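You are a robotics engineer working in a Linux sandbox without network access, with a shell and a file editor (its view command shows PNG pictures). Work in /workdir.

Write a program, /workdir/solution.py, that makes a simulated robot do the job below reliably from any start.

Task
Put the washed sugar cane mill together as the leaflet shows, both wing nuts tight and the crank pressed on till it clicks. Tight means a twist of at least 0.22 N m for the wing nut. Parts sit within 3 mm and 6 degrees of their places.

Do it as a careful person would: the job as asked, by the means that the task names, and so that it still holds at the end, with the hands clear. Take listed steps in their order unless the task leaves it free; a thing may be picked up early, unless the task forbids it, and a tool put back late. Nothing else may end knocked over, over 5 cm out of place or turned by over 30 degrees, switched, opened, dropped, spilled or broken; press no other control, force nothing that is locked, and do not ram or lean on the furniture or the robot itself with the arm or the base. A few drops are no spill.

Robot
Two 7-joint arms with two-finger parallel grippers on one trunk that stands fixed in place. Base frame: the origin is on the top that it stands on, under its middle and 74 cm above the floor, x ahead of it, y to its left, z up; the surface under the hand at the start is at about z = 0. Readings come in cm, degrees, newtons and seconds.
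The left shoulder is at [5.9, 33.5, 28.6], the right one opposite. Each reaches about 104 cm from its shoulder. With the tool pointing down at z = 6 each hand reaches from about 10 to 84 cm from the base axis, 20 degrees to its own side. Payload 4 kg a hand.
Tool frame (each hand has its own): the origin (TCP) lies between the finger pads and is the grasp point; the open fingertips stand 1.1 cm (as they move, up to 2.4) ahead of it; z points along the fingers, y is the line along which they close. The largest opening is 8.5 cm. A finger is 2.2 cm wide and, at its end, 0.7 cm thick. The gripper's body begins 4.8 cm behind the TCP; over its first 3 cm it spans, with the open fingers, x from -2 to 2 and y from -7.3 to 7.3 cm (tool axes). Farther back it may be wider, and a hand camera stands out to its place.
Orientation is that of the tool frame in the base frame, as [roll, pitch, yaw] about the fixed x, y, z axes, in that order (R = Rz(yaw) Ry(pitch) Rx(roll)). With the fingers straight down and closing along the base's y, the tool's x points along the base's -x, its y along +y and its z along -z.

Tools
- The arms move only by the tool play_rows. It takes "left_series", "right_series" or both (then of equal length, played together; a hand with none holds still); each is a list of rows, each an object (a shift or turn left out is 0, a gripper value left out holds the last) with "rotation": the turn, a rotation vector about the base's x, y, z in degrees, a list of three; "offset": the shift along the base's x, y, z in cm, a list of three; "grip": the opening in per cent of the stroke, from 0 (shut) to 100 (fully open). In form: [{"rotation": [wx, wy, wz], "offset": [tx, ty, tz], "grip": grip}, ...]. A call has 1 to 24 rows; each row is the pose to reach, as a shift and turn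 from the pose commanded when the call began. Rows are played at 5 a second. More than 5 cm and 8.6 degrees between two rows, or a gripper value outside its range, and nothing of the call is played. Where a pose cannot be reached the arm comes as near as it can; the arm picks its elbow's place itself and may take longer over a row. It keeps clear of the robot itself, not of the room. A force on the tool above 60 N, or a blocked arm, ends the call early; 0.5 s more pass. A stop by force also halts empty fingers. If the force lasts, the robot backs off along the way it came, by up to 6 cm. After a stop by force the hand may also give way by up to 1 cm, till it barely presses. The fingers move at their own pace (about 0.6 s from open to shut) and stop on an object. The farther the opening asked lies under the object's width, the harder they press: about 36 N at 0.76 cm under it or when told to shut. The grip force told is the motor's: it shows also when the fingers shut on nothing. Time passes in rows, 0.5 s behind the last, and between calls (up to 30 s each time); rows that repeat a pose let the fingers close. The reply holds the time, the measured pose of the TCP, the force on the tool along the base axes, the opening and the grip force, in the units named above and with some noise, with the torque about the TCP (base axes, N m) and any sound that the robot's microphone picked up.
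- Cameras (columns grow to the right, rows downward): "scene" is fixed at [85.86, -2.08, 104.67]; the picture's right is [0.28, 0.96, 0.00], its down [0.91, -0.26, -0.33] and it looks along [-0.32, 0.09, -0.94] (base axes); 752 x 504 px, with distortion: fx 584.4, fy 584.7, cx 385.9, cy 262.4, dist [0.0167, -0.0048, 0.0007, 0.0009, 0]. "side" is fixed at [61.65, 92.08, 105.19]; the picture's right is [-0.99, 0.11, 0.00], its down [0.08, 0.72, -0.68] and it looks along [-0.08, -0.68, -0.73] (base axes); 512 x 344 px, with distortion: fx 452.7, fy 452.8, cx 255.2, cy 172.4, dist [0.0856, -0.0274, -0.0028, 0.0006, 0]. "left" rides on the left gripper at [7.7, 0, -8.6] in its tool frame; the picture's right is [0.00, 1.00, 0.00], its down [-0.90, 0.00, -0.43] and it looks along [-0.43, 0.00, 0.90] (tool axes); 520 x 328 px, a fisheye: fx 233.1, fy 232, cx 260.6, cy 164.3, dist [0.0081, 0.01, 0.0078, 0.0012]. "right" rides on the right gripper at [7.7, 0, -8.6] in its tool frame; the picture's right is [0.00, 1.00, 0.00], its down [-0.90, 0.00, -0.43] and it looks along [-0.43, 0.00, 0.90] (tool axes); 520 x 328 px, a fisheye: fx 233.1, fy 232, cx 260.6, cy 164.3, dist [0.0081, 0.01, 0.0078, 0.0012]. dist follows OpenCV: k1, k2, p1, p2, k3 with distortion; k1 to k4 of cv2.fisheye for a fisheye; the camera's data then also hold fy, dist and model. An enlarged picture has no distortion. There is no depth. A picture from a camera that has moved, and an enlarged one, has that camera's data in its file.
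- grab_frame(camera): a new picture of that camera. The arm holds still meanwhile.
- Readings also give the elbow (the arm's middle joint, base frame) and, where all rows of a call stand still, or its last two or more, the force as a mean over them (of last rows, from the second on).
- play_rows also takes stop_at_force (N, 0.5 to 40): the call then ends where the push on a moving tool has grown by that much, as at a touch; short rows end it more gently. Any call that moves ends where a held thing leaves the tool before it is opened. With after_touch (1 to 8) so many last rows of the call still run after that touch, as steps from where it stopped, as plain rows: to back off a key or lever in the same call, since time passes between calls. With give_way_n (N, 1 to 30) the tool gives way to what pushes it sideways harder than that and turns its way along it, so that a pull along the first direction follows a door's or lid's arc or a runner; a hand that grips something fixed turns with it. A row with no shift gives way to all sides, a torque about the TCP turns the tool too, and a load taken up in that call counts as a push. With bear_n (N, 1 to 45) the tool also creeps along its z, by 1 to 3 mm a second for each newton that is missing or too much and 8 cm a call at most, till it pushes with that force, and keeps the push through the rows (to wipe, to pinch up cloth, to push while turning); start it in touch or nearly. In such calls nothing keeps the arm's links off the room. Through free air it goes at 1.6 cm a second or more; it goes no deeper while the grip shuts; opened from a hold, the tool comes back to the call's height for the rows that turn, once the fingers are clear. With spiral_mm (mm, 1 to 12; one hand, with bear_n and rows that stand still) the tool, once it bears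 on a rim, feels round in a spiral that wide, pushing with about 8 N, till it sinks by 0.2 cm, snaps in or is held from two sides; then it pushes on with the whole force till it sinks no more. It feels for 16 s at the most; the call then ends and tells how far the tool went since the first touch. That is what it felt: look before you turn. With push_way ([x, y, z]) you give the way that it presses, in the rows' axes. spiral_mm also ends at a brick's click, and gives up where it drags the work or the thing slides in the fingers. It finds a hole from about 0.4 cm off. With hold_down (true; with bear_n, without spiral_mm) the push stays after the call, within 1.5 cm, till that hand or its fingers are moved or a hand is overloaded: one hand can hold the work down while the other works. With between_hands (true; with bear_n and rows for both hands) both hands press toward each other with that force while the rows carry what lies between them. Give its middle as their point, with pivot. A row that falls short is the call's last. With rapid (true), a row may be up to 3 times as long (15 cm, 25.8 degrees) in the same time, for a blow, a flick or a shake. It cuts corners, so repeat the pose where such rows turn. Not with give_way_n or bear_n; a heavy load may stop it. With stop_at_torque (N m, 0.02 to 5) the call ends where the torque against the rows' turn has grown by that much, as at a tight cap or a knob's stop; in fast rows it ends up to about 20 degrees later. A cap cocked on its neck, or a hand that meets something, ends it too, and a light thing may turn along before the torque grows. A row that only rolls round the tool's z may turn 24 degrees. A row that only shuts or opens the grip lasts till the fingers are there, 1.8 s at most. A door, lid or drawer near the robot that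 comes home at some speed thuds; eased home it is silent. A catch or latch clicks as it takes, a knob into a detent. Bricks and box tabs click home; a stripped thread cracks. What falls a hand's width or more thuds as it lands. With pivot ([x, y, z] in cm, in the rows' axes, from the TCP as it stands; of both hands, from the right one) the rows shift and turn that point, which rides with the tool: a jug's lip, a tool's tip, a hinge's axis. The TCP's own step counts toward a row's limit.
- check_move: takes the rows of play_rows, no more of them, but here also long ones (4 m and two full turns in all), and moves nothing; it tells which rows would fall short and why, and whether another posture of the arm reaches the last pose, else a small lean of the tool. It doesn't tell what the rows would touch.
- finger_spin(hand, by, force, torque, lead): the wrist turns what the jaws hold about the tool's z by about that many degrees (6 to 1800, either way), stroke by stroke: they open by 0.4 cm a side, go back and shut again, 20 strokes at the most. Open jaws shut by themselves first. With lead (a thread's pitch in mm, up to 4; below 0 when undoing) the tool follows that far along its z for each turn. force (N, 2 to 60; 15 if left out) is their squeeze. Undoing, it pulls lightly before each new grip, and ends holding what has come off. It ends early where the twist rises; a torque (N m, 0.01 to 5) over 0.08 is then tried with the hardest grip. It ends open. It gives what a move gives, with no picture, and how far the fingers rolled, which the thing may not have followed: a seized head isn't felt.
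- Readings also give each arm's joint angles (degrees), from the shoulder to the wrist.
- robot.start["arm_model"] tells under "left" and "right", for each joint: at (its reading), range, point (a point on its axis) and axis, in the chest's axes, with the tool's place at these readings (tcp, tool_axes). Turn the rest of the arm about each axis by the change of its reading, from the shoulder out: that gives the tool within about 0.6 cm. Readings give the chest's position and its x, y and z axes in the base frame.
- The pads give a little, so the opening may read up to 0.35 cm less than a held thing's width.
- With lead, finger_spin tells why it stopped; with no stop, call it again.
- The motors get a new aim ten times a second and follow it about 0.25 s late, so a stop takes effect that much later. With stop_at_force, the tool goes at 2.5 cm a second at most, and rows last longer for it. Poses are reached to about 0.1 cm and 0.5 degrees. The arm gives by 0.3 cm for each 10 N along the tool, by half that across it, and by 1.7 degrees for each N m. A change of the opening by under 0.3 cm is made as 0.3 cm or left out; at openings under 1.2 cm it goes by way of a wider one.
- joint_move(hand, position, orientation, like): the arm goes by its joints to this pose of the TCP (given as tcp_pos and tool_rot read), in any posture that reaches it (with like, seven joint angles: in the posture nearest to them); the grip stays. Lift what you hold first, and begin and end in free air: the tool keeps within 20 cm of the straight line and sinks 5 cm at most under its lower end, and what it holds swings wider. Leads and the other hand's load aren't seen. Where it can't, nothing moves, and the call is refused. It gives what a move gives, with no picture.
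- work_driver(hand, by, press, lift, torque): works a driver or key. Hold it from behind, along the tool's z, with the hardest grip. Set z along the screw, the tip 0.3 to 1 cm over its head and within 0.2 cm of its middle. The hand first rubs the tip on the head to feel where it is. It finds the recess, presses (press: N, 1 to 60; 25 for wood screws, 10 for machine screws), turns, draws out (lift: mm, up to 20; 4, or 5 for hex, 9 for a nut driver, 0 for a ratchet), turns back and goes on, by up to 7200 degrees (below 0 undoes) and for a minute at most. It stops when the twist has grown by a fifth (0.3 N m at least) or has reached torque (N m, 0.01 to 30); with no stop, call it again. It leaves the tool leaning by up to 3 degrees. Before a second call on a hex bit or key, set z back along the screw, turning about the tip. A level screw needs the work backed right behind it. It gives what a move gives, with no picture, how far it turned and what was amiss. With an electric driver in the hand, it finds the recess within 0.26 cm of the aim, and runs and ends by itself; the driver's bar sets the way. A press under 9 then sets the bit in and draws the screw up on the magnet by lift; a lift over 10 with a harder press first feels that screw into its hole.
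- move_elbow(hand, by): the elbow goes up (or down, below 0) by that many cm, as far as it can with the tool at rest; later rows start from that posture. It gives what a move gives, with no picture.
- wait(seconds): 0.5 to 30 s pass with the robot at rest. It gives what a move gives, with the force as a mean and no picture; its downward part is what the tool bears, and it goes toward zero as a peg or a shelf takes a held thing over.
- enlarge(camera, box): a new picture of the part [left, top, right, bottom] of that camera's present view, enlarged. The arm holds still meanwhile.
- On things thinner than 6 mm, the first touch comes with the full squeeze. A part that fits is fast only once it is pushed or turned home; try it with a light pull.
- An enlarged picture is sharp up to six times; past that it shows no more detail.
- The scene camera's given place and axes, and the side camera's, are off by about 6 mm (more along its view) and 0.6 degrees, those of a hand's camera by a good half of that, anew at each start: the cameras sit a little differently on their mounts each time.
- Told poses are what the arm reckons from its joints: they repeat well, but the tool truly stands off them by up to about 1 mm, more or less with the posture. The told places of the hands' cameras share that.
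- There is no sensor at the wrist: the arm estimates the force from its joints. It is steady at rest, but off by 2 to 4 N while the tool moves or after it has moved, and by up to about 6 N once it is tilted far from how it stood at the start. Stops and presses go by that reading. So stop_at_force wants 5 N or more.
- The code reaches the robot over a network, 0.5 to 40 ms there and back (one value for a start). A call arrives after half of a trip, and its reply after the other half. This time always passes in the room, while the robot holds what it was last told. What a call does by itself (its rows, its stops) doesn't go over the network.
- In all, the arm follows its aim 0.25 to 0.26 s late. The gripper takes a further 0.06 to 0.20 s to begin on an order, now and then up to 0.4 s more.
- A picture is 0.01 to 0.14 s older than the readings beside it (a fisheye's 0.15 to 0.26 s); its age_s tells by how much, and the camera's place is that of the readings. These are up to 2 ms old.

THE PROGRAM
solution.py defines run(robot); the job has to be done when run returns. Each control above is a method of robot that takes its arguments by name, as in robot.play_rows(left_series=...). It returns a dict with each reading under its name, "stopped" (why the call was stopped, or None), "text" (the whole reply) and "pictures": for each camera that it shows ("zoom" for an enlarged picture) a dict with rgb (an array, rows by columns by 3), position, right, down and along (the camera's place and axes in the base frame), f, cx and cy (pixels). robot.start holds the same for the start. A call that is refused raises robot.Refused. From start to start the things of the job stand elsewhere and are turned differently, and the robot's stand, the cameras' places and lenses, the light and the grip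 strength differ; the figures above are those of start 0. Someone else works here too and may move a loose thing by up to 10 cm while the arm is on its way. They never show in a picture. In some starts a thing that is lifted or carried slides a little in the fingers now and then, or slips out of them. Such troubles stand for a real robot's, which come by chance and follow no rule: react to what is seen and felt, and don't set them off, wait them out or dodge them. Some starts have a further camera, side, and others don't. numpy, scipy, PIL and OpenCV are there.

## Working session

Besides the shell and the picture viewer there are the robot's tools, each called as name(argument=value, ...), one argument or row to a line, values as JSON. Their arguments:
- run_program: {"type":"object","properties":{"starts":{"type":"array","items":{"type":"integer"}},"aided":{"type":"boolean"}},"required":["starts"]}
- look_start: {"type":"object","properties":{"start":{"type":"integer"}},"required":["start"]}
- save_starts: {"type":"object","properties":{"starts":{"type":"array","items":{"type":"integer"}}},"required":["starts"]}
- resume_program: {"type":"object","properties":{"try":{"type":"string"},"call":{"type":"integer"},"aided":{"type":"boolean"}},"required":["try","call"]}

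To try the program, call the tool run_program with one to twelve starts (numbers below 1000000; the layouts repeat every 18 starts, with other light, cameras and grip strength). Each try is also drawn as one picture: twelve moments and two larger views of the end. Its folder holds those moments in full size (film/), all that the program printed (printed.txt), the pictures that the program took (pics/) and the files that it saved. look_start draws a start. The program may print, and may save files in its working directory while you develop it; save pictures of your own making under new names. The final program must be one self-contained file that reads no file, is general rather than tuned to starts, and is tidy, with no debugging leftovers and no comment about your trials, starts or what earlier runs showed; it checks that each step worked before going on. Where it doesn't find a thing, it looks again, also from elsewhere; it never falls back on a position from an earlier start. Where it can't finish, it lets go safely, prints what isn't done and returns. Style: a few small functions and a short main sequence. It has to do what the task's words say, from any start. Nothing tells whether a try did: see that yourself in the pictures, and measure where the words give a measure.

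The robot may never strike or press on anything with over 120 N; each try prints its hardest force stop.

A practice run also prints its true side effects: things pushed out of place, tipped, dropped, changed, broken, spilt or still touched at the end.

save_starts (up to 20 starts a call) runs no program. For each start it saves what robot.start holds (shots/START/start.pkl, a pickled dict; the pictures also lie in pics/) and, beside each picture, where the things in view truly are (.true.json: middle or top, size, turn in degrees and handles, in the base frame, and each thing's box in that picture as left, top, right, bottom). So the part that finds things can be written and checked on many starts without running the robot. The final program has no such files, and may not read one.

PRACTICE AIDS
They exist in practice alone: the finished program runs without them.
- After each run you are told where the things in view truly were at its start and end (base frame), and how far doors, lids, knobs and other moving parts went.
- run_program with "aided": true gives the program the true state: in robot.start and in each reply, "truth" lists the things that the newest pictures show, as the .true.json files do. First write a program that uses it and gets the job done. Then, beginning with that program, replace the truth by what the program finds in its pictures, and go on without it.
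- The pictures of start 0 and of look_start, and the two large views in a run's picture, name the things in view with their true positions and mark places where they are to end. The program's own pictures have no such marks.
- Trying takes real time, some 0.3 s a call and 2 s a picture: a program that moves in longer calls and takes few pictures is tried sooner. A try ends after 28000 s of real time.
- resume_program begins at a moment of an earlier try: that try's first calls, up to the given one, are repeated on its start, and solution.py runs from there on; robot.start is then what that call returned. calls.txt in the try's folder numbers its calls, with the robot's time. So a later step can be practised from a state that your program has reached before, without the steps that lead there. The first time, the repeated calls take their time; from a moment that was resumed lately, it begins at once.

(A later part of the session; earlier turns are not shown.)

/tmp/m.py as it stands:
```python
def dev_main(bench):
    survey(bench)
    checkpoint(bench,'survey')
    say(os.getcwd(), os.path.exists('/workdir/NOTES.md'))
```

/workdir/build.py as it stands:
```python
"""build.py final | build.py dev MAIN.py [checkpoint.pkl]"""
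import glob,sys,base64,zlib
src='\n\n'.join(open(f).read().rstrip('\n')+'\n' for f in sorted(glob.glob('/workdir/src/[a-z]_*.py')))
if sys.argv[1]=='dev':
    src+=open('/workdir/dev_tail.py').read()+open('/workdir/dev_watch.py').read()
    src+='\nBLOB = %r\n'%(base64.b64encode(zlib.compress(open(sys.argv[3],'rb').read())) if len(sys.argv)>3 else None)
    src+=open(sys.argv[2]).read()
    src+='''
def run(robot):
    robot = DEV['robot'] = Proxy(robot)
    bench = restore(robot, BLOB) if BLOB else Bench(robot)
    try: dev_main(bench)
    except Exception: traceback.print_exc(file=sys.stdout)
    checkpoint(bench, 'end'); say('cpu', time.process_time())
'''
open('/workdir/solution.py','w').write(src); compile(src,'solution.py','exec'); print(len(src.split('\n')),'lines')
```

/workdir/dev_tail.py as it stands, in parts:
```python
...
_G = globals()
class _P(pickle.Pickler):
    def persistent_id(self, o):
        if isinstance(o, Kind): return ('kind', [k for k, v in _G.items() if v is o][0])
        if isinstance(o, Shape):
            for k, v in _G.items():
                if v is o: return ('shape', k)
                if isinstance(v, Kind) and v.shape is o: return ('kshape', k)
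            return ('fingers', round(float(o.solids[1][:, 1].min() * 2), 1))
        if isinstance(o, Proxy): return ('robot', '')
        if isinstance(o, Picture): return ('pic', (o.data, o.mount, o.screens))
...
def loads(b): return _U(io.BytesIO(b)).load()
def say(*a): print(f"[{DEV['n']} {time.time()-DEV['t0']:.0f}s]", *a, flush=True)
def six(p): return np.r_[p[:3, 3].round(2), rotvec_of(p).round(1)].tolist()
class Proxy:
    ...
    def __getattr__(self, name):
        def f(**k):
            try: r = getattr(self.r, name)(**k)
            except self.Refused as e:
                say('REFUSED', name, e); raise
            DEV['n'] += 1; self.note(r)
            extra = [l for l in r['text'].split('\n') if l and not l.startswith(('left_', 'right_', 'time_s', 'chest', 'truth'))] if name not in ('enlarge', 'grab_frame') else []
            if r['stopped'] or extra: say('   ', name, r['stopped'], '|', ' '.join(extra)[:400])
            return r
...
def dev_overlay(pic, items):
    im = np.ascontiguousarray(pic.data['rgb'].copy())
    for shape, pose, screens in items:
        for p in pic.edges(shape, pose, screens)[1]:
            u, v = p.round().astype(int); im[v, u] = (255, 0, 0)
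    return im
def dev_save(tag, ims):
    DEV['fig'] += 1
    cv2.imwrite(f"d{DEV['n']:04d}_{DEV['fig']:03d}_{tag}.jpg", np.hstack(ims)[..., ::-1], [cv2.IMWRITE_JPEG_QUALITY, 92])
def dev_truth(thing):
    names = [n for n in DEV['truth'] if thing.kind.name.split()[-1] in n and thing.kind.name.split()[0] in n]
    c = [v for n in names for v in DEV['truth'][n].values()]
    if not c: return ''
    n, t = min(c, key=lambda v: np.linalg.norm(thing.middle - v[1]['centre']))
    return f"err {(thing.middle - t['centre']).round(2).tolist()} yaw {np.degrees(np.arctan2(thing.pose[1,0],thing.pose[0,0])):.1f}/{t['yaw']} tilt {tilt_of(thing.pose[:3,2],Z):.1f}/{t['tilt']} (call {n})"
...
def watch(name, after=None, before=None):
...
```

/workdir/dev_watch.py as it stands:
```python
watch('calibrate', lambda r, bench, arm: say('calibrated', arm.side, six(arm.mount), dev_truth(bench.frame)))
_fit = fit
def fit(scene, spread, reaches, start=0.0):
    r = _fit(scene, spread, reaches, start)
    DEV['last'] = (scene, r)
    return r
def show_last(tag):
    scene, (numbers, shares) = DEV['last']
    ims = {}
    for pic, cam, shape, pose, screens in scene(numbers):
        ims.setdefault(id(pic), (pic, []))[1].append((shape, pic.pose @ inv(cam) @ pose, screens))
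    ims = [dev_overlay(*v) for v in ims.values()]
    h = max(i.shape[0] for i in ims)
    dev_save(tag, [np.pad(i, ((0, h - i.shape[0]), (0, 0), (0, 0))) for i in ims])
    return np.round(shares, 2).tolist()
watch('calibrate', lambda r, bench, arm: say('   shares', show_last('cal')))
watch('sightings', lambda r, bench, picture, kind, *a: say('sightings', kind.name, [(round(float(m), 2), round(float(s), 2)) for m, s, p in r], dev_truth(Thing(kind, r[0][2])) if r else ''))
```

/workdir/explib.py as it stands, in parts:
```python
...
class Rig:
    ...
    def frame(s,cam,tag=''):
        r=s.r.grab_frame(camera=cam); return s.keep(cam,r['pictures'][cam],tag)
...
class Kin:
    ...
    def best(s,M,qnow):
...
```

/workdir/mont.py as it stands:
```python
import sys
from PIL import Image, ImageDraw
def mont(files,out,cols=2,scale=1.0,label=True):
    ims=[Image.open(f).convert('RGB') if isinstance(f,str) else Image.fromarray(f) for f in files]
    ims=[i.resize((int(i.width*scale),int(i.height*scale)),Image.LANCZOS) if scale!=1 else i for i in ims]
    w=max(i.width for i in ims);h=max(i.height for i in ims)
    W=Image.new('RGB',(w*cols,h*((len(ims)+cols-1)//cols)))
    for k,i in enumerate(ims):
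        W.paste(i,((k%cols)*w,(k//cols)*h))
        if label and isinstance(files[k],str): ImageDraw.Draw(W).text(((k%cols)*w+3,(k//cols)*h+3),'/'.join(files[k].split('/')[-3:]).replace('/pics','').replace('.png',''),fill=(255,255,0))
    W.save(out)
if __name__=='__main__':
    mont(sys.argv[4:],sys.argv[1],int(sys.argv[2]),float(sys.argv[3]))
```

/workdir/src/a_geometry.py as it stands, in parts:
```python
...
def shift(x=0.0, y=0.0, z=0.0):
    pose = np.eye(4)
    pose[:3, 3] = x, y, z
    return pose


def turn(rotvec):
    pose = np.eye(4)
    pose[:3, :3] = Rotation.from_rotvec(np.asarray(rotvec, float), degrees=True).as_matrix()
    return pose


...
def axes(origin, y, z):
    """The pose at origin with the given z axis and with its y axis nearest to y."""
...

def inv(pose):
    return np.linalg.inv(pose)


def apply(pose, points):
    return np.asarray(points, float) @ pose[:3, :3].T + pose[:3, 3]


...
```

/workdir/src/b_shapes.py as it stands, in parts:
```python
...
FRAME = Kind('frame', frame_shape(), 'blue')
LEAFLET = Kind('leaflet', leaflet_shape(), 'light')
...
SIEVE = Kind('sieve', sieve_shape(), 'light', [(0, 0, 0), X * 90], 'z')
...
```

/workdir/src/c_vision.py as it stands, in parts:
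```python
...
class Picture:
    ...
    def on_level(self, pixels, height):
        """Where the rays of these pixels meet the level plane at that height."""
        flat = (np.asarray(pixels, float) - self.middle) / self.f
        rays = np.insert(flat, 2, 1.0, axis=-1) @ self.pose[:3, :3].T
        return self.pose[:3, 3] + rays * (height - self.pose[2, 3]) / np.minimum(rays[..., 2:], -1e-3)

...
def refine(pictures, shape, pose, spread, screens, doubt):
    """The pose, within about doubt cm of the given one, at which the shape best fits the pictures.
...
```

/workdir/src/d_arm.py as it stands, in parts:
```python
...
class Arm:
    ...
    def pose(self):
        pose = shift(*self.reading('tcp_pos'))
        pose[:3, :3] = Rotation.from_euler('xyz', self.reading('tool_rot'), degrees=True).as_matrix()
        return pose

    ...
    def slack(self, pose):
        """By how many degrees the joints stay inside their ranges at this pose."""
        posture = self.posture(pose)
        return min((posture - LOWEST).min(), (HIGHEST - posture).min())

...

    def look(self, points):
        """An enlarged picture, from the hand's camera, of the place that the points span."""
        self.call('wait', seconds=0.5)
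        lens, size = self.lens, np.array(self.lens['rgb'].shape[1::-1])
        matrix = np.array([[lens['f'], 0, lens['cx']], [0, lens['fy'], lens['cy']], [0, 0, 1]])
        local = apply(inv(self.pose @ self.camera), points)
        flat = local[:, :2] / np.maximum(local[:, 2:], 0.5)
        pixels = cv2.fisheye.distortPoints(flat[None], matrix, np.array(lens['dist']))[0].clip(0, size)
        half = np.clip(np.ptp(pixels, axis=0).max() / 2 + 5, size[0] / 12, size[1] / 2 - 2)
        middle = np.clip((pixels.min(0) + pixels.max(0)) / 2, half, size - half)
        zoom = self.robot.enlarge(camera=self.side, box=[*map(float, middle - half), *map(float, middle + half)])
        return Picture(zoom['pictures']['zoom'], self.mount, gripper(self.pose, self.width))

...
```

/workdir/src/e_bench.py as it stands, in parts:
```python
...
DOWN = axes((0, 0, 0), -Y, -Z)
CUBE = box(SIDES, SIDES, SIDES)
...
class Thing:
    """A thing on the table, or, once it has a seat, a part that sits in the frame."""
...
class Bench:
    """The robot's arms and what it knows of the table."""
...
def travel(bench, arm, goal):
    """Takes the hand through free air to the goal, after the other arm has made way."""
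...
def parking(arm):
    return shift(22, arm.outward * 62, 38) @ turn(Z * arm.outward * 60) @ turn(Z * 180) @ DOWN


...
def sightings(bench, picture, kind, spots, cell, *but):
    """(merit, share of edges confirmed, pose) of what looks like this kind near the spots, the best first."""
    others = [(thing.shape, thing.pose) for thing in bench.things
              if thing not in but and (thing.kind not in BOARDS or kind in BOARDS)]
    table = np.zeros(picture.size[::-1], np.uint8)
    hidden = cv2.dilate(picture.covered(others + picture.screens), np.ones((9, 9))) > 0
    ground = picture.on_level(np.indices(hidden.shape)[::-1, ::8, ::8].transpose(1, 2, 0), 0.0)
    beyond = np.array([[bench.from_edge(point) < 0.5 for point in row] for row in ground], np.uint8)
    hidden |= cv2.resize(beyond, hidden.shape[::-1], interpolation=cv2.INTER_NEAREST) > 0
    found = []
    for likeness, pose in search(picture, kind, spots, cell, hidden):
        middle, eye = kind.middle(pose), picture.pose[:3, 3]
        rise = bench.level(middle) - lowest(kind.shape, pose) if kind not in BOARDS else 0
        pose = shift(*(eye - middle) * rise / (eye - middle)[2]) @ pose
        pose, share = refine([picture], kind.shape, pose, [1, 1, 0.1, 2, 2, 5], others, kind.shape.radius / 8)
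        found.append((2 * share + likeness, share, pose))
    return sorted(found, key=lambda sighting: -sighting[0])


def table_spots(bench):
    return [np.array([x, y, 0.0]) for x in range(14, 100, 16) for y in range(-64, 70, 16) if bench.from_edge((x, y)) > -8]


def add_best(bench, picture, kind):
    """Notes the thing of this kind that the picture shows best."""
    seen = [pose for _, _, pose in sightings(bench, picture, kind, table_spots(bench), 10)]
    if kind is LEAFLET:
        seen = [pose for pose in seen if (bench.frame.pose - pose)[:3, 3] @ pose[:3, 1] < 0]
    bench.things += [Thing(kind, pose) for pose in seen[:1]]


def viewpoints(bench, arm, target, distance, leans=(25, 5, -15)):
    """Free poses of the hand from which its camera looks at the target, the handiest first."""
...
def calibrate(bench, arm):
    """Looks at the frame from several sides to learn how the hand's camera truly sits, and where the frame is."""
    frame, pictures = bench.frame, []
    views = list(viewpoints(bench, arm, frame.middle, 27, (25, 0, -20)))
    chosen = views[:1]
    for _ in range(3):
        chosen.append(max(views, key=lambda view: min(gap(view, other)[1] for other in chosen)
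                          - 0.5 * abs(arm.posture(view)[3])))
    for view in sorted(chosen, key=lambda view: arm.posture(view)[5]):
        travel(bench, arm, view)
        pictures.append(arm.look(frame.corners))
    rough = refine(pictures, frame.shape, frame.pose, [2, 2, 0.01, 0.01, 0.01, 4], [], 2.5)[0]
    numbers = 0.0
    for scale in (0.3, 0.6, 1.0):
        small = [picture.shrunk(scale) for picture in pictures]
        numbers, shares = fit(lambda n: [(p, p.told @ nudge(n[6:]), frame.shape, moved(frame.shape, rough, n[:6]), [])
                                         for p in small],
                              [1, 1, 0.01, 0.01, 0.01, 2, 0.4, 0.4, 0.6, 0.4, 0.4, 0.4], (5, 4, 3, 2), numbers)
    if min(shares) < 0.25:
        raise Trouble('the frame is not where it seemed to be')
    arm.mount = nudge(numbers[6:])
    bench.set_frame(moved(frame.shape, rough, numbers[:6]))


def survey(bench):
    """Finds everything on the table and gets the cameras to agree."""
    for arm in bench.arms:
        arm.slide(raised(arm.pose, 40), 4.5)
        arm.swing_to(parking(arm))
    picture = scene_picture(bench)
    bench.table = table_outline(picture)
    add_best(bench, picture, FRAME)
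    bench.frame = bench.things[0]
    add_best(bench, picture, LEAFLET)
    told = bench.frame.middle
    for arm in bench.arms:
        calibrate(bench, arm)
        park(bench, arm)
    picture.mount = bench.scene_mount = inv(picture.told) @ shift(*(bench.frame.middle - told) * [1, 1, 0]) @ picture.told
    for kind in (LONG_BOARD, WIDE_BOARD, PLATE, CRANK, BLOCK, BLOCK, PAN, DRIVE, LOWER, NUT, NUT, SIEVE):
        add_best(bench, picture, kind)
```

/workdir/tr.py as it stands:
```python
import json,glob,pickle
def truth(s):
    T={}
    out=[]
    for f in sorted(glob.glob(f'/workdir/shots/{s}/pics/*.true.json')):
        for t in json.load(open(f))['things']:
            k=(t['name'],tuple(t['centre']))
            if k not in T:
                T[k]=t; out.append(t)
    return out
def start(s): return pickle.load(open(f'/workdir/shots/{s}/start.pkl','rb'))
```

run_program(
  starts=[4,21,24],
  aided=true,
)

```text
start 4: the program crashed; ended at 58 s after 29 calls; force stops 0; side effects: none; picture: runs/010_start4/film.png
truly, at the start (base frame, cm): blue mill frame middle [52.2, -6.7, 7.6], turned 102.0 degrees; juice pan middle [50.5, -40.3, 1.9], turned 90.0 degrees; sieve plate middle [58.0, -27.0, 2.9], turned 90.0 degrees; grooved lower roller middle [47.5, 25.5, 2.8], turned 179.0 degrees; fluted drive roller middle [40.0, 26.9, 2.8], turned -180.0 degrees; brass bearing block middle [54.3, -46.8, 1.6], turned 79.0 degrees; brass bearing block middle [52.3, -24.7, 2.4], turned 112.0 degrees; blue top plate middle [38.8, -28.2, 1.6], turned 137.0 degrees; wing nut middle [55.3, 31.5, 1.6], turned -87.0 degrees; wing nut middle [56.9, 41.3, 0.8], turned 154.0 degrees; mill crank middle [59.1, 22.3, 2.1], turned 180.0 degrees; long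 dark parts board middle [51.0, 26.5, 0.8], turned 90.0 degrees; wide dark parts board middle [50.5, -32.5, 0.9], turned 90.0 degrees; cane mill leaflet middle [19.2, -6.0, 13.3], turned 91.0 degrees
truly, at the end (base frame, cm): blue mill frame middle [52.2, -6.7, 7.6], turned 102.0 degrees; juice pan middle [50.5, -40.3, 1.9], turned 90.0 degrees; sieve plate middle [58.0, -27.0, 2.9], turned 90.0 degrees; grooved lower roller middle [47.5, 25.5, 2.8], turned 179.0 degrees; fluted drive roller middle [40.0, 26.9, 2.8], turned -180.0 degrees; brass bearing block middle [54.3, -46.8, 1.6], turned 79.0 degrees; brass bearing block middle [52.3, -24.7, 2.4], turned 112.0 degrees; blue top plate middle [38.8, -28.2, 1.6], turned 137.0 degrees; wing nut middle [55.3, 31.5, 1.6], turned -87.0 degrees; wing nut middle [56.9, 41.3, 0.8], turned 154.0 degrees; mill crank middle [59.1, 22.3, 2.1], turned 180.0 degrees; wide dark parts board middle [50.5, -32.5, 0.9], turned 90.0 degrees; cane mill leaflet middle [19.2, -6.0, 13.3], turned 91.0 degrees; long dark parts board middle [51.0, 26.5, 0.8], turned 90.0 degrees
.8), (1.24, 0.32), (0.95, 0.14), (0.94, 0.17), (0.93, 0.17)] err [0.64, -0.55, -0.18] yaw 90.0/91.0 tilt 0.8/0 (call 2)
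[14 25s]     play_rows None | left joints allow a turn about the tool's z of: [360.0, -60.0]
[15 26s]     play_rows None | left joints allow a turn about the tool's z of: [360.0, -60.0]
[18 29s]     play_rows None | left joints allow a turn about the tool's z of: [280.0, -100.0]
[19 29s]     play_rows None | left joints allow a turn about the tool's z of: [280.0, -100.0]
[22 32s]     play_rows None | left joints allow a turn about the tool's z of: [200.0, -170.0]
[23 32s]     play_rows None | left joints allow a turn about the tool's z of: [200.0, -170.0]
[26 34s]     play_rows None | left joints allow a turn about the tool's z of: [100.0, -270.0]
[27 35s]     play_rows None | left joints allow a turn about the tool's z of: [100.0, -270.0]
[29 37s] calibrated left [0.06, 0.11, 0.51, 0.1, 0.1, 0.3] err [-0.0, -0.02, -0.11] yaw 102.3/102.0 tilt 0.6/0 (call 29)
[29 37s]    shares [0.62, 0.72, 0.8, 0.65]
Traceback (most recent call last):
  File "solution.py", line 1067, in run
    try: dev_main(bench)
         ~~~~~~~~^^^^^^^
  File "solution.py", line 1060, in dev_main
    survey(bench)
    ~~~~~~^^^^^^^
  File "solution.py", line 956, in survey
    park(bench, arm)
    ~~~~^^^^^^^^^^^^
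  File "solution.py", line 862, in park
    travel(bench, arm, parking(arm))
    ~~~~~~^^^^^^^^^^^^^^^^^^^^^^^^^^
  File "solution.py", line 847, in travel
    raise Trouble(f'the {arm.side} arm has no free way')
<run_path>.Trouble: the left arm has no free way
Traceback (most recent call last):
  File "solution.py", line 1069, in run
    checkpoint(bench, 'end'); say('cpu', time.process_time())
    ~~~~~~~~~~^^^^^^^^^^^^^^
  File "solution.py", line 1023, in checkpoint
    open(f"ck_{DEV['n']:04d}_{tag}.pkl", 'wb').write(dumps((bench, {k: v for k, v in bench.robot.start.items()}, DEV['n'])))
                                                     ~~~~~^^^^^^^^^^^^^^^^^^^^^^^^^^^^^^^^^^^^^^^^^^^^^^^^^^^^^^^^^^^^^^^^^
  File "solution.py", line 987, in dumps
    b = io.BytesIO(); _P(b).dump(o); return b.getvalue()
                      ~~~~~~~~~~^^^
_pickle.PicklingError: Can't pickle <class '<run_path>.Bench'>: import of module '<run_path>' failed

start 21: the program crashed; ended at 43 s after 29 calls; force stops 0; side effects: none; picture: runs/010_start21/film.png
truly, at the start (base frame, cm): blue mill frame middle [46.4, -4.6, 7.6], turned 164.0 degrees; juice pan middle [78.6, -33.8, 1.6], turned -177.0 degrees; sieve plate middle [67.8, -12.4, 2.9], turned 135.0 degrees; grooved lower roller middle [23.2, 15.4, 2.8], turned -124.0 degrees; fluted drive roller middle [18.2, 9.6, 2.8], turned -122.0 degrees; brass bearing block middle [71.7, -17.7, 2.4], turned 87.0 degrees; brass bearing block middle [64.5, -14.1, 2.4], turned 83.0 degrees; blue top plate middle [54.7, -26.0, 1.6], turned -148.0 degrees; wing nut middle [23.4, 27.1, 1.6], turned -125.0 degrees; wing nut middle [23.3, 32.2, 1.9], turned 149.0 degrees; mill crank middle [31.9, 23.7, 2.1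], turned -121.0 degrees; long dark parts board middle [24.2, 18.9, 0.8], turned 149.0 degrees; cane mill leaflet middle [29.9, -30.0, 13.3], turned 131.0 degrees
truly, at the end (base frame, cm): blue mill frame middle [46.4, -4.6, 7.6], turned 164.0 degrees; juice pan middle [78.6, -33.8, 1.6], turned -177.0 degrees; sieve plate middle [67.8, -12.4, 2.9], turned 135.0 degrees; grooved lower roller middle [23.2, 15.4, 2.8], turned -124.0 degrees; fluted drive roller middle [18.2, 9.6, 2.8], turned -122.0 degrees; brass bearing block middle [71.7, -17.7, 2.4], turned 87.0 degrees; brass bearing block middle [64.5, -14.1, 2.4], turned 83.0 degrees; blue top plate middle [54.7, -26.0, 1.6], turned -148.0 degrees; wing nut middle [23.4, 27.1, 1.6], turned -125.0 degrees; wing nut middle [23.3, 32.2, 1.9], turned 149.0 degrees; mill crank middle [31.9, 23.7, 2.1], turned -121.0 degrees; cane mill leaflet middle [29.9, -30.0, 13.3], turned 131.0 degrees; wide dark parts board middle [66.4, -21.6, 0.9], turned 135.0 degrees; long dark parts board middle [24.2, 18.9, 0.8], turned 149.0 degrees
0.92, 0.17), (0.73, 0.09), (0.69, 0.12), (0.63, 0.09)] err [-0.84, 3.43, -0.16] yaw -49.5/131.0 tilt 0.9/0 (call 7)
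[14 20s]     play_rows None | left joints allow a turn about the tool's z of: [360.0, -70.0]
[15 20s]     play_rows None | left joints allow a turn about the tool's z of: [360.0, -70.0]
[18 23s]     play_rows None | left joints allow a turn about the tool's z of: [290.0, -100.0]
[19 23s]     play_rows None | left joints allow a turn about the tool's z of: [290.0, -100.0]
[22 26s]     play_rows None | left joints allow a turn about the tool's z of: [220.0, -160.0]
[23 26s]     play_rows None | left joints allow a turn about the tool's z of: [220.0, -160.0]
[26 29s]     play_rows None | left joints allow a turn about the tool's z of: [120.0, -260.0]
[27 30s]     play_rows None | left joints allow a turn about the tool's z of: [120.0, -260.0]
[29 32s] calibrated left [0.06, -0.09, -0.53, -0.1, -0.4, 0.6] err [-0.06, 0.08, -0.08] yaw 163.9/164.0 tilt 0.6/0 (call 29)
[29 32s]    shares [0.72, 0.67, 0.6, 0.58]
Traceback (most recent call last):
  File "solution.py", line 1067, in run
    try: dev_main(bench)
         ~~~~~~~~^^^^^^^
  File "solution.py", line 1060, in dev_main
    survey(bench)
    ~~~~~~^^^^^^^
  File "solution.py", line 956, in survey
    park(bench, arm)
    ~~~~^^^^^^^^^^^^
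  File "solution.py", line 862, in park
    travel(bench, arm, parking(arm))
    ~~~~~~^^^^^^^^^^^^^^^^^^^^^^^^^^
  File "solution.py", line 847, in travel
    raise Trouble(f'the {arm.side} arm has no free way')
<run_path>.Trouble: the left arm has no free way
Traceback (most recent call last):
  File "solution.py", line 1069, in run
    checkpoint(bench, 'end'); say('cpu', time.process_time())
    ~~~~~~~~~~^^^^^^^^^^^^^^
  File "solution.py", line 1023, in checkpoint
    open(f"ck_{DEV['n']:04d}_{tag}.pkl", 'wb').write(dumps((bench, {k: v for k, v in bench.robot.start.items()}, DEV['n'])))
                                                     ~~~~~^^^^^^^^^^^^^^^^^^^^^^^^^^^^^^^^^^^^^^^^^^^^^^^^^^^^^^^^^^^^^^^^^
  File "solution.py", line 987, in dumps
    b = io.BytesIO(); _P(b).dump(o); return b.getvalue()
                      ~~~~~~~~~~^^^
_pickle.PicklingError: Can't pickle <class '<run_path>.Bench'>: import of module '<run_path>' failed

start 24: the program crashed; ended at 43 s after 29 calls; force stops 0; side effects: none; picture: runs/010_start24/film.png
truly, at the start (base frame, cm): blue mill frame middle [45.8, -4.3, 7.6], turned 127.0 degrees; juice pan middle [74.7, -26.6, 1.9], turned -41.0 degrees; sieve plate middle [67.2, -13.4, 2.9], turned 135.0 degrees; grooved lower roller middle [23.2, 13.5, 2.8], turned -140.0 degrees; fluted drive roller middle [16.6, 9.7, 2.8], turned -139.0 degrees; brass bearing block middle [73.5, -15.8, 2.4], turned -170.0 degrees; brass bearing block middle [62.6, -17.2, 2.4], turned 19.0 degrees; blue top plate middle [56.8, -27.5, 1.6], turned 49.0 degrees; wing nut middle [23.3, 24.8, 1.9], turned 131.0 degrees; wing nut middle [22.1, 37.0, 0.8], turned -22.0 degrees; mill crank middle [34.1, 18.6, 2.1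], turned -139.0 degrees; long dark parts board middle [25.2, 16.5, 0.8], turned 131.0 degrees
truly, at the end (base frame, cm): blue mill frame middle [45.8, -4.3, 7.6], turned 127.0 degrees; juice pan middle [74.7, -26.6, 1.9], turned -41.0 degrees; sieve plate middle [67.2, -13.4, 2.9], turned 135.0 degrees; grooved lower roller middle [23.2, 13.5, 2.8], turned -140.0 degrees; fluted drive roller middle [16.6, 9.7, 2.8], turned -139.0 degrees; brass bearing block middle [73.5, -15.8, 2.4], turned -170.0 degrees; brass bearing block middle [62.6, -17.2, 2.4], turned 19.0 degrees; blue top plate middle [56.8, -27.5, 1.6], turned 49.0 degrees; wing nut middle [23.3, 24.8, 1.9], turned 131.0 degrees; wing nut middle [22.1, 37.0, 0.8], turned -22.0 degrees; mill crank middle [34.1, 18.6, 2.1], turned -139.0 degrees; cane mill leaflet middle [21.0, -21.6, 13.3], turned 128.0 degrees; wide dark parts board middle [65.8, -22.6, 0.9], turned 135.0 degrees; long dark parts board middle [25.2, 16.5, 0.8], turned 131.0 degrees
t 0.5/0 (call 13)
[13 19s] sightings leaflet [(0.91, 0.18), (0.82, 0.13), (0.71, 0.12), (0.67, 0.12), (0.65, 0.1)] 
[14 21s]     play_rows None | left joints allow a turn about the tool's z of: [360.0, -70.0]
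[15 21s]     play_rows None | left joints allow a turn about the tool's z of: [360.0, -70.0]
[18 24s]     play_rows None | left joints allow a turn about the tool's z of: [300.0, -100.0]
[19 25s]     play_rows None | left joints allow a turn about the tool's z of: [300.0, -100.0]
[22 27s]     play_rows None | left joints allow a turn about the tool's z of: [220.0, -160.0]
[23 28s]     play_rows None | left joints allow a turn about the tool's z of: [220.0, -160.0]
[26 30s]     play_rows None | left joints allow a turn about the tool's z of: [120.0, -260.0]
[27 31s]     play_rows None | left joints allow a turn about the tool's z of: [120.0, -260.0]
[29 32s] calibrated left [0.31, 0.24, 0.55, -0.1, -0.1, 0.2] err [-0.05, -0.02, -0.02] yaw 126.2/127.0 tilt 0.5/0 (call 29)
[29 33s]    shares [0.77, 0.76, 0.72, 0.58]
Traceback (most recent call last):
  File "solution.py", line 1067, in run
    try: dev_main(bench)
         ~~~~~~~~^^^^^^^
  File "solution.py", line 1060, in dev_main
    survey(bench)
    ~~~~~~^^^^^^^
  File "solution.py", line 956, in survey
    park(bench, arm)
    ~~~~^^^^^^^^^^^^
  File "solution.py", line 862, in park
    travel(bench, arm, parking(arm))
    ~~~~~~^^^^^^^^^^^^^^^^^^^^^^^^^^
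  File "solution.py", line 847, in travel
    raise Trouble(f'the {arm.side} arm has no free way')
<run_path>.Trouble: the left arm has no free way
Traceback (most recent call last):
  File "solution.py", line 1069, in run
    checkpoint(bench, 'end'); say('cpu', time.process_time())
    ~~~~~~~~~~^^^^^^^^^^^^^^
  File "solution.py", line 1023, in checkpoint
    open(f"ck_{DEV['n']:04d}_{tag}.pkl", 'wb').write(dumps((bench, {k: v for k, v in bench.robot.start.items()}, DEV['n'])))
                                                     ~~~~~^^^^^^^^^^^^^^^^^^^^^^^^^^^^^^^^^^^^^^^^^^^^^^^^^^^^^^^^^^^^^^^^^
  File "solution.py", line 987, in dumps
    b = io.BytesIO(); _P(b).dump(o); return b.getvalue()
                      ~~~~~~~~~~^^^
_pickle.PicklingError: Can't pickle <class '<run_path>.Bench'>: import of module '<run_path>' failed
```

```bash
cd /workdir && python3 - <<'E'
p='dev_tail.py'; s=open(p).read()
s=s.replace("class _P(pickle","""import types
sys.modules['sol'] = _m = types.ModuleType('sol')
for _n in ('Bench', 'Arm', 'Thing', 'Grip'):
    if _n in _G: _G[_n].__module__ = 'sol'; setattr(_m, _n, _G[_n])
_LOG = open('log.txt', 'w') if __name__ != 'offline' else sys.stdout
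class _P(pickle""")
s=s.replace("""*a, flush=True)""","""*a, file=_LOG, flush=True)""")
s=s.replace("'left_', 'right_',","'left_', 'right_', 'left joints', 'right joints',")
open(p,'w').write(s)
p='build.py'; s=open(p).read()
s=s.replace("except Exception: traceback.print_exc(file=sys.stdout)","except Exception as e: traceback.print_exc(file=_LOG); print(repr(e))")
open(p,'w').write(s)
p='src/e_bench.py'; s=open(p).read()
s=s.replace(" @ turn(Z * 180) @ DOWN"," @ DOWN")
s=s.replace("    table = np.zeros(picture.size[::-1], np.uint8)\n","")
s=s.replace("""    hidden |= cv2.resize(beyond, hidden.shape[::-1], interpolation=cv2.INTER_NEAREST) > 0
""","""    hidden |= cv2.resize(beyond, hidden.shape[::-1], interpolation=cv2.INTER_NEAREST) > (kind is LEAFLET)
""")
s=s.replace('''def add_best(bench, picture, kind):
    """Notes the thing of this kind that the picture shows best."""
    seen = [pose for _, _, pose in sightings(bench, picture, kind, table_spots(bench), 10)]
    if kind is LEAFLET:
        seen = [pose for pose in seen if (bench.frame.pose - pose)[:3, 3] @ pose[:3, 1] < 0]
    bench.things += [Thing(kind, pose) for pose in seen[:1]]
''','''def add_best(bench, pictures, kind):
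    """Notes the thing of this kind that the pictures show best."""
    seen = [sighting for picture in pictures for sighting in sightings(bench, picture, kind, table_spots(bench), 10)]
    if seen:
        bench.things.append(Thing(kind, max(seen, key=lambda sighting: sighting[0])[2]))
''')
s=s.replace('''    add_best(bench, picture, FRAME)
    bench.frame = bench.things[0]
    add_best(bench, picture, LEAFLET)
''','''    add_best(bench, [picture], FRAME)
    bench.frame = bench.things[0]
    behind = bench.frame.middle * [0.5, 0.5, 1] - 10 * Y
    travel(bench, bench.right, next(viewpoints(bench, bench.right, behind, 58, (-12,))))
    add_best(bench, [picture, bench.right.look(behind + 60 * CUBE)], LEAFLET)
''')
s=s.replace("        add_best(bench, picture, kind)","        add_best(bench, [picture], kind)")
s=s.replace("    for arm in bench.arms:\n        calibrate","    for arm in (bench.right, bench.left):\n        calibrate")
s=s.replace("rough = refine(pictures, frame.shape, frame.pose, [2, 2,","rough = refine(pictures, frame.shape, flat(frame.pose), [2, 2,")
open(p,'w').write(s)
p='src/a_geometry.py'; s=open(p).read()
s=s.replace('''def inv(pose):''','''def flat(pose):
    """The nearest upright pose at height 0."""
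    return axes(pose[:3, 3] * [1, 1, 0], pose[:3, 1], Z)


def inv(pose):''')
open(p,'w').write(s)
p='src/c_vision.py'; s=open(p).read()
s=s.replace("""        flat = (np.asarray(pixels, float) - self.middle) / self.f
        rays = np.insert(flat, 2, 1.0, axis=-1) @ self.pose[:3, :3].T""","""        rays = np.insert((np.asarray(pixels, float) - self.middle) / self.f, 2, 1.0, axis=-1) @ self.pose[:3, :3].T""")
open(p,'w').write(s)
p='src/d_arm.py'; s=open(p).read()
s=s.replace("flat = local","slopes = local").replace("distortPoints(flat[None]","distortPoints(slopes[None]")
open(p,'w').write(s)
E
cat >> dev_watch.py <<'E'
def _added(r, bench, pictures, kind):
    t = bench.things[-1]
    if kind is LEAFLET: dev_save('leaflet', [dev_overlay(pictures[1], [(t.shape, t.pose, [])])])
    if kind is SIEVE:
        say('final', [(t.kind.name, dev_truth(t)) for t in bench.things])
        dev_save('survey', [cv2.resize(dev_overlay(pictures[0], [(t.shape, t.pose, []) for t in bench.things]), None, fx=1, fy=1)])
watch('add_best', _added)
E
python3 build.py dev /tmp/m.py
```

```text
1086 lines
```

run_program(
  starts=[4,21,24],
  aided=true,
)

```text
start 4: the program ran to its end; ended at 19 s after 13 calls; force stops 0; side effects: none; picture: runs/011_start4/film.png
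truly, at the start (base frame, cm): blue mill frame middle [52.2, -6.7, 7.6], turned 102.0 degrees; juice pan middle [50.5, -40.3, 1.9], turned 90.0 degrees; sieve plate middle [58.0, -27.0, 2.9], turned 90.0 degrees; grooved lower roller middle [47.5, 25.5, 2.8], turned 179.0 degrees; fluted drive roller middle [40.0, 26.9, 2.8], turned -180.0 degrees; brass bearing block middle [54.3, -46.8, 1.6], turned 79.0 degrees; brass bearing block middle [52.3, -24.7, 2.4], turned 112.0 degrees; blue top plate middle [38.8, -28.2, 1.6], turned 137.0 degrees; wing nut middle [55.3, 31.5, 1.6], turned -87.0 degrees; wing nut middle [56.9, 41.3, 0.8], turned 154.0 degrees; mill crank middle [59.1, 22.3, 2.1], turned 180.0 degrees; long dark parts board middle [51.0, 26.5, 0.8], turned 90.0 degrees; wide dark parts board middle [50.5, -32.5, 0.9], turned 90.0 degrees; cane mill leaflet middle [19.2, -6.0, 13.3], turned 91.0 degrees
truly, at the end (base frame, cm): blue mill frame middle [52.2, -6.7, 7.6], turned 102.0 degrees; juice pan middle [50.5, -40.3, 1.9], turned 90.0 degrees; sieve plate middle [58.0, -27.0, 2.9], turned 90.0 degrees; grooved lower roller middle [47.5, 25.5, 2.8], turned 179.0 degrees; fluted drive roller middle [40.0, 26.9, 2.8], turned -180.0 degrees; brass bearing block middle [54.3, -46.8, 1.6], turned 79.0 degrees; brass bearing block middle [52.3, -24.7, 2.4], turned 112.0 degrees; blue top plate middle [38.8, -28.2, 1.6], turned 137.0 degrees; wing nut middle [55.3, 31.5, 1.6], turned -87.0 degrees; wing nut middle [56.9, 41.3, 0.8], turned 154.0 degrees; mill crank middle [59.1, 22.3, 2.1], turned 180.0 degrees
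StopIteration()

start 21: the program ran to its end; ended at 17 s after 13 calls; force stops 0; side effects: none; picture: runs/011_start21/film.png
truly, at the start (base frame, cm): blue mill frame middle [46.4, -4.6, 7.6], turned 164.0 degrees; juice pan middle [78.6, -33.8, 1.6], turned -177.0 degrees; sieve plate middle [67.8, -12.4, 2.9], turned 135.0 degrees; grooved lower roller middle [23.2, 15.4, 2.8], turned -124.0 degrees; fluted drive roller middle [18.2, 9.6, 2.8], turned -122.0 degrees; brass bearing block middle [71.7, -17.7, 2.4], turned 87.0 degrees; brass bearing block middle [64.5, -14.1, 2.4], turned 83.0 degrees; blue top plate middle [54.7, -26.0, 1.6], turned -148.0 degrees; wing nut middle [23.4, 27.1, 1.6], turned -125.0 degrees; wing nut middle [23.3, 32.2, 1.9], turned 149.0 degrees; mill crank middle [31.9, 23.7, 2.1], turned -121.0 degrees; long dark parts board middle [24.2, 18.9, 0.8], turned 149.0 degrees; cane mill leaflet middle [29.9, -30.0, 13.3], turned 131.0 degrees
truly, at the end (base frame, cm): blue mill frame middle [46.4, -4.6, 7.6], turned 164.0 degrees; juice pan middle [78.6, -33.8, 1.6], turned -177.0 degrees; sieve plate middle [67.8, -12.4, 2.9], turned 135.0 degrees; grooved lower roller middle [23.2, 15.4, 2.8], turned -124.0 degrees; fluted drive roller middle [18.2, 9.6, 2.8], turned -122.0 degrees; brass bearing block middle [71.7, -17.7, 2.4], turned 87.0 degrees; brass bearing block middle [64.5, -14.1, 2.4], turned 83.0 degrees; blue top plate middle [54.7, -26.0, 1.6], turned -148.0 degrees; wing nut middle [23.4, 27.1, 1.6], turned -125.0 degrees; wing nut middle [23.3, 32.2, 1.9], turned 149.0 degrees; mill crank middle [31.9, 23.7, 2.1], turned -121.0 degrees
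StopIteration()

start 24: the program ran to its end; ended at 18 s after 13 calls; force stops 0; side effects: none; picture: runs/011_start24/film.png
truly, at the start (base frame, cm): blue mill frame middle [45.8, -4.3, 7.6], turned 127.0 degrees; juice pan middle [74.7, -26.6, 1.9], turned -41.0 degrees; sieve plate middle [67.2, -13.4, 2.9], turned 135.0 degrees; grooved lower roller middle [23.2, 13.5, 2.8], turned -140.0 degrees; fluted drive roller middle [16.6, 9.7, 2.8], turned -139.0 degrees; brass bearing block middle [73.5, -15.8, 2.4], turned -170.0 degrees; brass bearing block middle [62.6, -17.2, 2.4], turned 19.0 degrees; blue top plate middle [56.8, -27.5, 1.6], turned 49.0 degrees; wing nut middle [23.3, 24.8, 1.9], turned 131.0 degrees; wing nut middle [22.1, 37.0, 0.8], turned -22.0 degrees; mill crank middle [34.1, 18.6, 2.1], turned -139.0 degrees; long dark parts board middle [25.2, 16.5, 0.8], turned 131.0 degrees
truly, at the end (base frame, cm): blue mill frame middle [45.8, -4.3, 7.6], turned 127.0 degrees; juice pan middle [74.7, -26.6, 1.9], turned -41.0 degrees; sieve plate middle [67.2, -13.4, 2.9], turned 135.0 degrees; grooved lower roller middle [23.2, 13.5, 2.8], turned -140.0 degrees; fluted drive roller middle [16.6, 9.7, 2.8], turned -139.0 degrees; brass bearing block middle [73.5, -15.8, 2.4], turned -170.0 degrees; brass bearing block middle [62.6, -17.2, 2.4], turned 19.0 degrees; blue top plate middle [56.8, -27.5, 1.6], turned 49.0 degrees; wing nut middle [23.3, 24.8, 1.9], turned 131.0 degrees; wing nut middle [22.1, 37.0, 0.8], turned -22.0 degrees; mill crank middle [34.1, 18.6, 2.1], turned -139.0 degrees
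StopIteration()
```

```bash
cd /workdir && for s in 4 21 24; do grep -v final runs/011_start$s/log.txt | cut -c1-220; done; python3 mont.py /tmp/a.png 3 1 runs/011_start*/d*leaflet.jpg
```

```text
[13 13s] sightings frame [(2.59, 0.79), (1.92, 0.45), (1.1, 0.2), (0.91, 0.13), (0.88, 0.13)] err [0.62, -0.65, -0.11] yaw 102.2/102.0 tilt 0.6/0 (call 13)
Traceback (most recent call last):
  File "solution.py", line 1083, in run
    try: dev_main(bench)
         ~~~~~~~~^^^^^^^
  File "solution.py", line 1076, in dev_main
    survey(bench)
    ~~~~~~^^^^^^^
  File "solution.py", line 955, in survey
    travel(bench, bench.right, next(viewpoints(bench, bench.right, behind, 58, (-12,))))
                               ~~~~^^^^^^^^^^^^^^^^^^^^^^^^^^^^^^^^^^^^^^^^^^^^^^^^^^^^
StopIteration
[13 13s] CHECKPOINT end
[13 13s] cpu 2.651999305
[13 13s] sightings frame [(2.03, 0.56), (1.62, 0.42), (1.06, 0.2), (0.88, 0.11), (0.85, 0.13)] err [0.37, -0.3, -0.08] yaw 163.8/164.0 tilt 0.6/0 (call 13)
Traceback (most recent call last):
  File "solution.py", line 1083, in run
    try: dev_main(bench)
         ~~~~~~~~^^^^^^^
  File "solution.py", line 1076, in dev_main
    survey(bench)
    ~~~~~~^^^^^^^
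  File "solution.py", line 955, in survey
    travel(bench, bench.right, next(viewpoints(bench, bench.right, behind, 58, (-12,))))
                               ~~~~^^^^^^^^^^^^^^^^^^^^^^^^^^^^^^^^^^^^^^^^^^^^^^^^^^^^
StopIteration
[13 13s] CHECKPOINT end
[13 13s] cpu 2.554697802
[13 14s] sightings frame [(2.42, 0.71), (1.93, 0.48), (1.56, 0.42), (1.16, 0.27), (0.95, 0.1)] err [-1.0, 0.45, -0.03] yaw 126.9/127.0 tilt 0.5/0 (call 13)
Traceback (most recent call last):
  File "solution.py", line 1083, in run
    try: dev_main(bench)
         ~~~~~~~~^^^^^^^
  File "solution.py", line 1076, in dev_main
    survey(bench)
    ~~~~~~^^^^^^^
  File "solution.py", line 955, in survey
    travel(bench, bench.right, next(viewpoints(bench, bench.right, behind, 58, (-12,))))
                               ~~~~^^^^^^^^^^^^^^^^^^^^^^^^^^^^^^^^^^^^^^^^^^^^^^^^^^^^
StopIteration
[13 14s] CHECKPOINT end
[13 14s] cpu 2.828978299Traceback (most recent call last):
  File "/workdir/mont.py", line 13, in <module>
    mont(sys.argv[4:],sys.argv[1],int(sys.argv[2]),float(sys.argv[3]))
    ~~~~^^^^^^^^^^^^^^^^^^^^^^^^^^^^^^^^^^^^^^^^^^^^^^^^^^^^^^^^^^^^^^
  File "/workdir/mont.py", line 4, in mont
    ims=[Image.open(f).convert('RGB') if isinstance(f,str) else Image.fromarray(f) for f in files]
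         ~~~~~~~~~~^^^
    fp = builtins.open(filename, "rb")
FileNotFoundError: [Errno 2] No such file or directory: 'runs/011_start*/d*leaflet.jpg'
```

```bash
cd /workdir && cat > offline.py <<'E'
import glob,pickle,json,sys,os
_main=__name__
__name__='offline'
exec('\n\n'.join(open(f).read() for f in sorted(glob.glob('/workdir/src/[a-z]_*.py')))+open('/workdir/dev_tail.py').read())
from mont import mont
import tr
class Mock:
    def __init__(self,s): self.start=tr.start(s%18)
def set_pose(arm,pose,width=None):
    arm.readings[arm.side+'_tcp_pos']=pose[:3,3].tolist(); arm.readings[arm.side+'_tool_rot']=Rotation.from_matrix(pose[:3,:3]).as_euler('xyz',degrees=True).tolist()
    if width is not None: arm.readings[arm.side+'_gripper_width']=width
def load_ck(f):
    bench,start,n=loads(open(f,'rb').read()); return bench
E
python3 - <<'E'
exec(open('/workdir/offline.py').read())
b=Bench(Mock(4)); a=b.right
for z in (34,38,42):
  for x,y in ((42,-10),(48,-10),(55,-10),(55,-20)):
    print(z,x,y,[round(a.slack(shift(x,y,z)@DOWN@turn(Y*l))) for l in (0,-8,-16,-24)])
print(a.slack(parking(a)),a.lengths,a.shoulder)
E
```

```text
34 42 -10 [29, 21, 12, 4]
34 48 -10 [26, 16, 6, -4]
34 55 -10 [20, 8, -6, -27]
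34 55 -20 [24, 12, 0, -13]
38 42 -10 [22, 14, 5, -3]
38 48 -10 [19, 9, -1, -12]
38 55 -10 [12, -1, -20, -30]
38 55 -20 [16, 4, -9, -28]
42 42 -10 [15, 6, -3, -11]
42 48 -10 [11, 1, -11, -23]
42 55 -10 [3, -14, -27, -32]
42 55 -20 [8, -5, -22, -35]
25.070274233091155 [42.08906865 31.4439724  30.95001616] [  6.   -33.01  28.58]
```

```bash
cd /workdir && python3 - <<'E'
p='src/e_bench.py'; s=open(p).read()
s=s.replace('''    behind = bench.frame.middle * [0.5, 0.5, 1] - 10 * Y
    travel(bench, bench.right, next(viewpoints(bench, bench.right, behind, 58, (-12,))))
    add_best(bench, [picture, bench.right.look(behind + 60 * CUBE)], LEAFLET)
''','''    travel(bench, bench.right, shift(*bench.frame.pose[:2, 3] - (5, 8), 36) @ DOWN @ turn(Y * -6))
    add_best(bench, [picture, bench.right.look()], LEAFLET)
''')
open(p,'w').write(s)
p='src/d_arm.py'; s=open(p).read()
s=s.replace('''    def look(self, points):
        """An enlarged picture, from the hand's camera, of the place that the points span."""''','''    def look(self, points=None):
        """An enlarged picture, from the hand's camera, of the place that the points span, or of all it sees."""''')
s=s.replace('''        local = apply(inv(self.pose @ self.camera), points)
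''','''        local = CUBE * 9 if points is None else apply(inv(self.pose @ self.camera), points)
''')
open(p,'w').write(s)
E
python3 build.py dev /tmp/m.py
```

```text
1085 lines
```

run_program(
  starts=[21,24],
  aided=true,
)

```text
start 21: the program ran to its end; ended at 43 s after 33 calls; force stops 0; side effects: none; picture: runs/012_start21/film.png
truly, at the start (base frame, cm): blue mill frame middle [46.4, -4.6, 7.6], turned 164.0 degrees; juice pan middle [78.6, -33.8, 1.6], turned -177.0 degrees; sieve plate middle [67.8, -12.4, 2.9], turned 135.0 degrees; grooved lower roller middle [23.2, 15.4, 2.8], turned -124.0 degrees; fluted drive roller middle [18.2, 9.6, 2.8], turned -122.0 degrees; brass bearing block middle [71.7, -17.7, 2.4], turned 87.0 degrees; brass bearing block middle [64.5, -14.1, 2.4], turned 83.0 degrees; blue top plate middle [54.7, -26.0, 1.6], turned -148.0 degrees; wing nut middle [23.4, 27.1, 1.6], turned -125.0 degrees; wing nut middle [23.3, 32.2, 1.9], turned 149.0 degrees; mill crank middle [31.9, 23.7, 2.1], turned -121.0 degrees; long dark parts board middle [24.2, 18.9, 0.8], turned 149.0 degrees; cane mill leaflet middle [29.9, -30.0, 13.3], turned 131.0 degrees
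truly, at the end (base frame, cm): blue mill frame middle [46.4, -4.6, 7.6], turned 164.0 degrees; juice pan middle [78.6, -33.8, 1.6], turned -177.0 degrees; sieve plate middle [67.8, -12.4, 2.9], turned 135.0 degrees; grooved lower roller middle [23.2, 15.4, 2.8], turned -124.0 degrees; fluted drive roller middle [18.2, 9.6, 2.8], turned -122.0 degrees; brass bearing block middle [71.7, -17.7, 2.4], turned 87.0 degrees; brass bearing block middle [64.5, -14.1, 2.4], turned 83.0 degrees; blue top plate middle [54.7, -26.0, 1.6], turned -148.0 degrees; wing nut middle [23.4, 27.1, 1.6], turned -125.0 degrees; wing nut middle [23.3, 32.2, 1.9], turned 149.0 degrees; mill crank middle [31.9, 23.7, 2.1], turned -121.0 degrees; cane mill leaflet middle [29.9, -30.0, 13.3], turned 131.0 degrees; wide dark parts board middle [66.4, -21.6, 0.9], turned 135.0 degrees; long dark parts board middle [24.2, 18.9, 0.8], turned 149.0 degrees
Trouble('the frame is not where it seemed to be')

start 24: the program ran to its end; ended at 76 s after 55 calls; force stops 0; side effects: none; picture: runs/012_start24/film.png
truly, at the start (base frame, cm): blue mill frame middle [45.8, -4.3, 7.6], turned 127.0 degrees; juice pan middle [74.7, -26.6, 1.9], turned -41.0 degrees; sieve plate middle [67.2, -13.4, 2.9], turned 135.0 degrees; grooved lower roller middle [23.2, 13.5, 2.8], turned -140.0 degrees; fluted drive roller middle [16.6, 9.7, 2.8], turned -139.0 degrees; brass bearing block middle [73.5, -15.8, 2.4], turned -170.0 degrees; brass bearing block middle [62.6, -17.2, 2.4], turned 19.0 degrees; blue top plate middle [56.8, -27.5, 1.6], turned 49.0 degrees; wing nut middle [23.3, 24.8, 1.9], turned 131.0 degrees; wing nut middle [22.1, 37.0, 0.8], turned -22.0 degrees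; mill crank middle [34.1, 18.6, 2.1], turned -139.0 degrees; long dark parts board middle [25.2, 16.5, 0.8], turned 131.0 degrees
truly, at the end (base frame, cm): blue mill frame middle [45.8, -4.3, 7.6], turned 127.0 degrees; juice pan middle [74.7, -26.6, 1.9], turned -41.0 degrees; sieve plate middle [67.2, -13.4, 2.9], turned 135.0 degrees; grooved lower roller middle [23.2, 13.5, 2.8], turned -140.0 degrees; fluted drive roller middle [16.6, 9.7, 2.8], turned -139.0 degrees; brass bearing block middle [73.5, -15.8, 2.4], turned -170.0 degrees; brass bearing block middle [62.6, -17.2, 2.4], turned 19.0 degrees; blue top plate middle [56.8, -27.5, 1.6], turned 49.0 degrees; wing nut middle [23.3, 24.8, 1.9], turned 131.0 degrees; wing nut middle [22.1, 37.0, 0.8], turned -22.0 degrees; mill crank middle [34.1, 18.6, 2.1], turned -139.0 degrees
```

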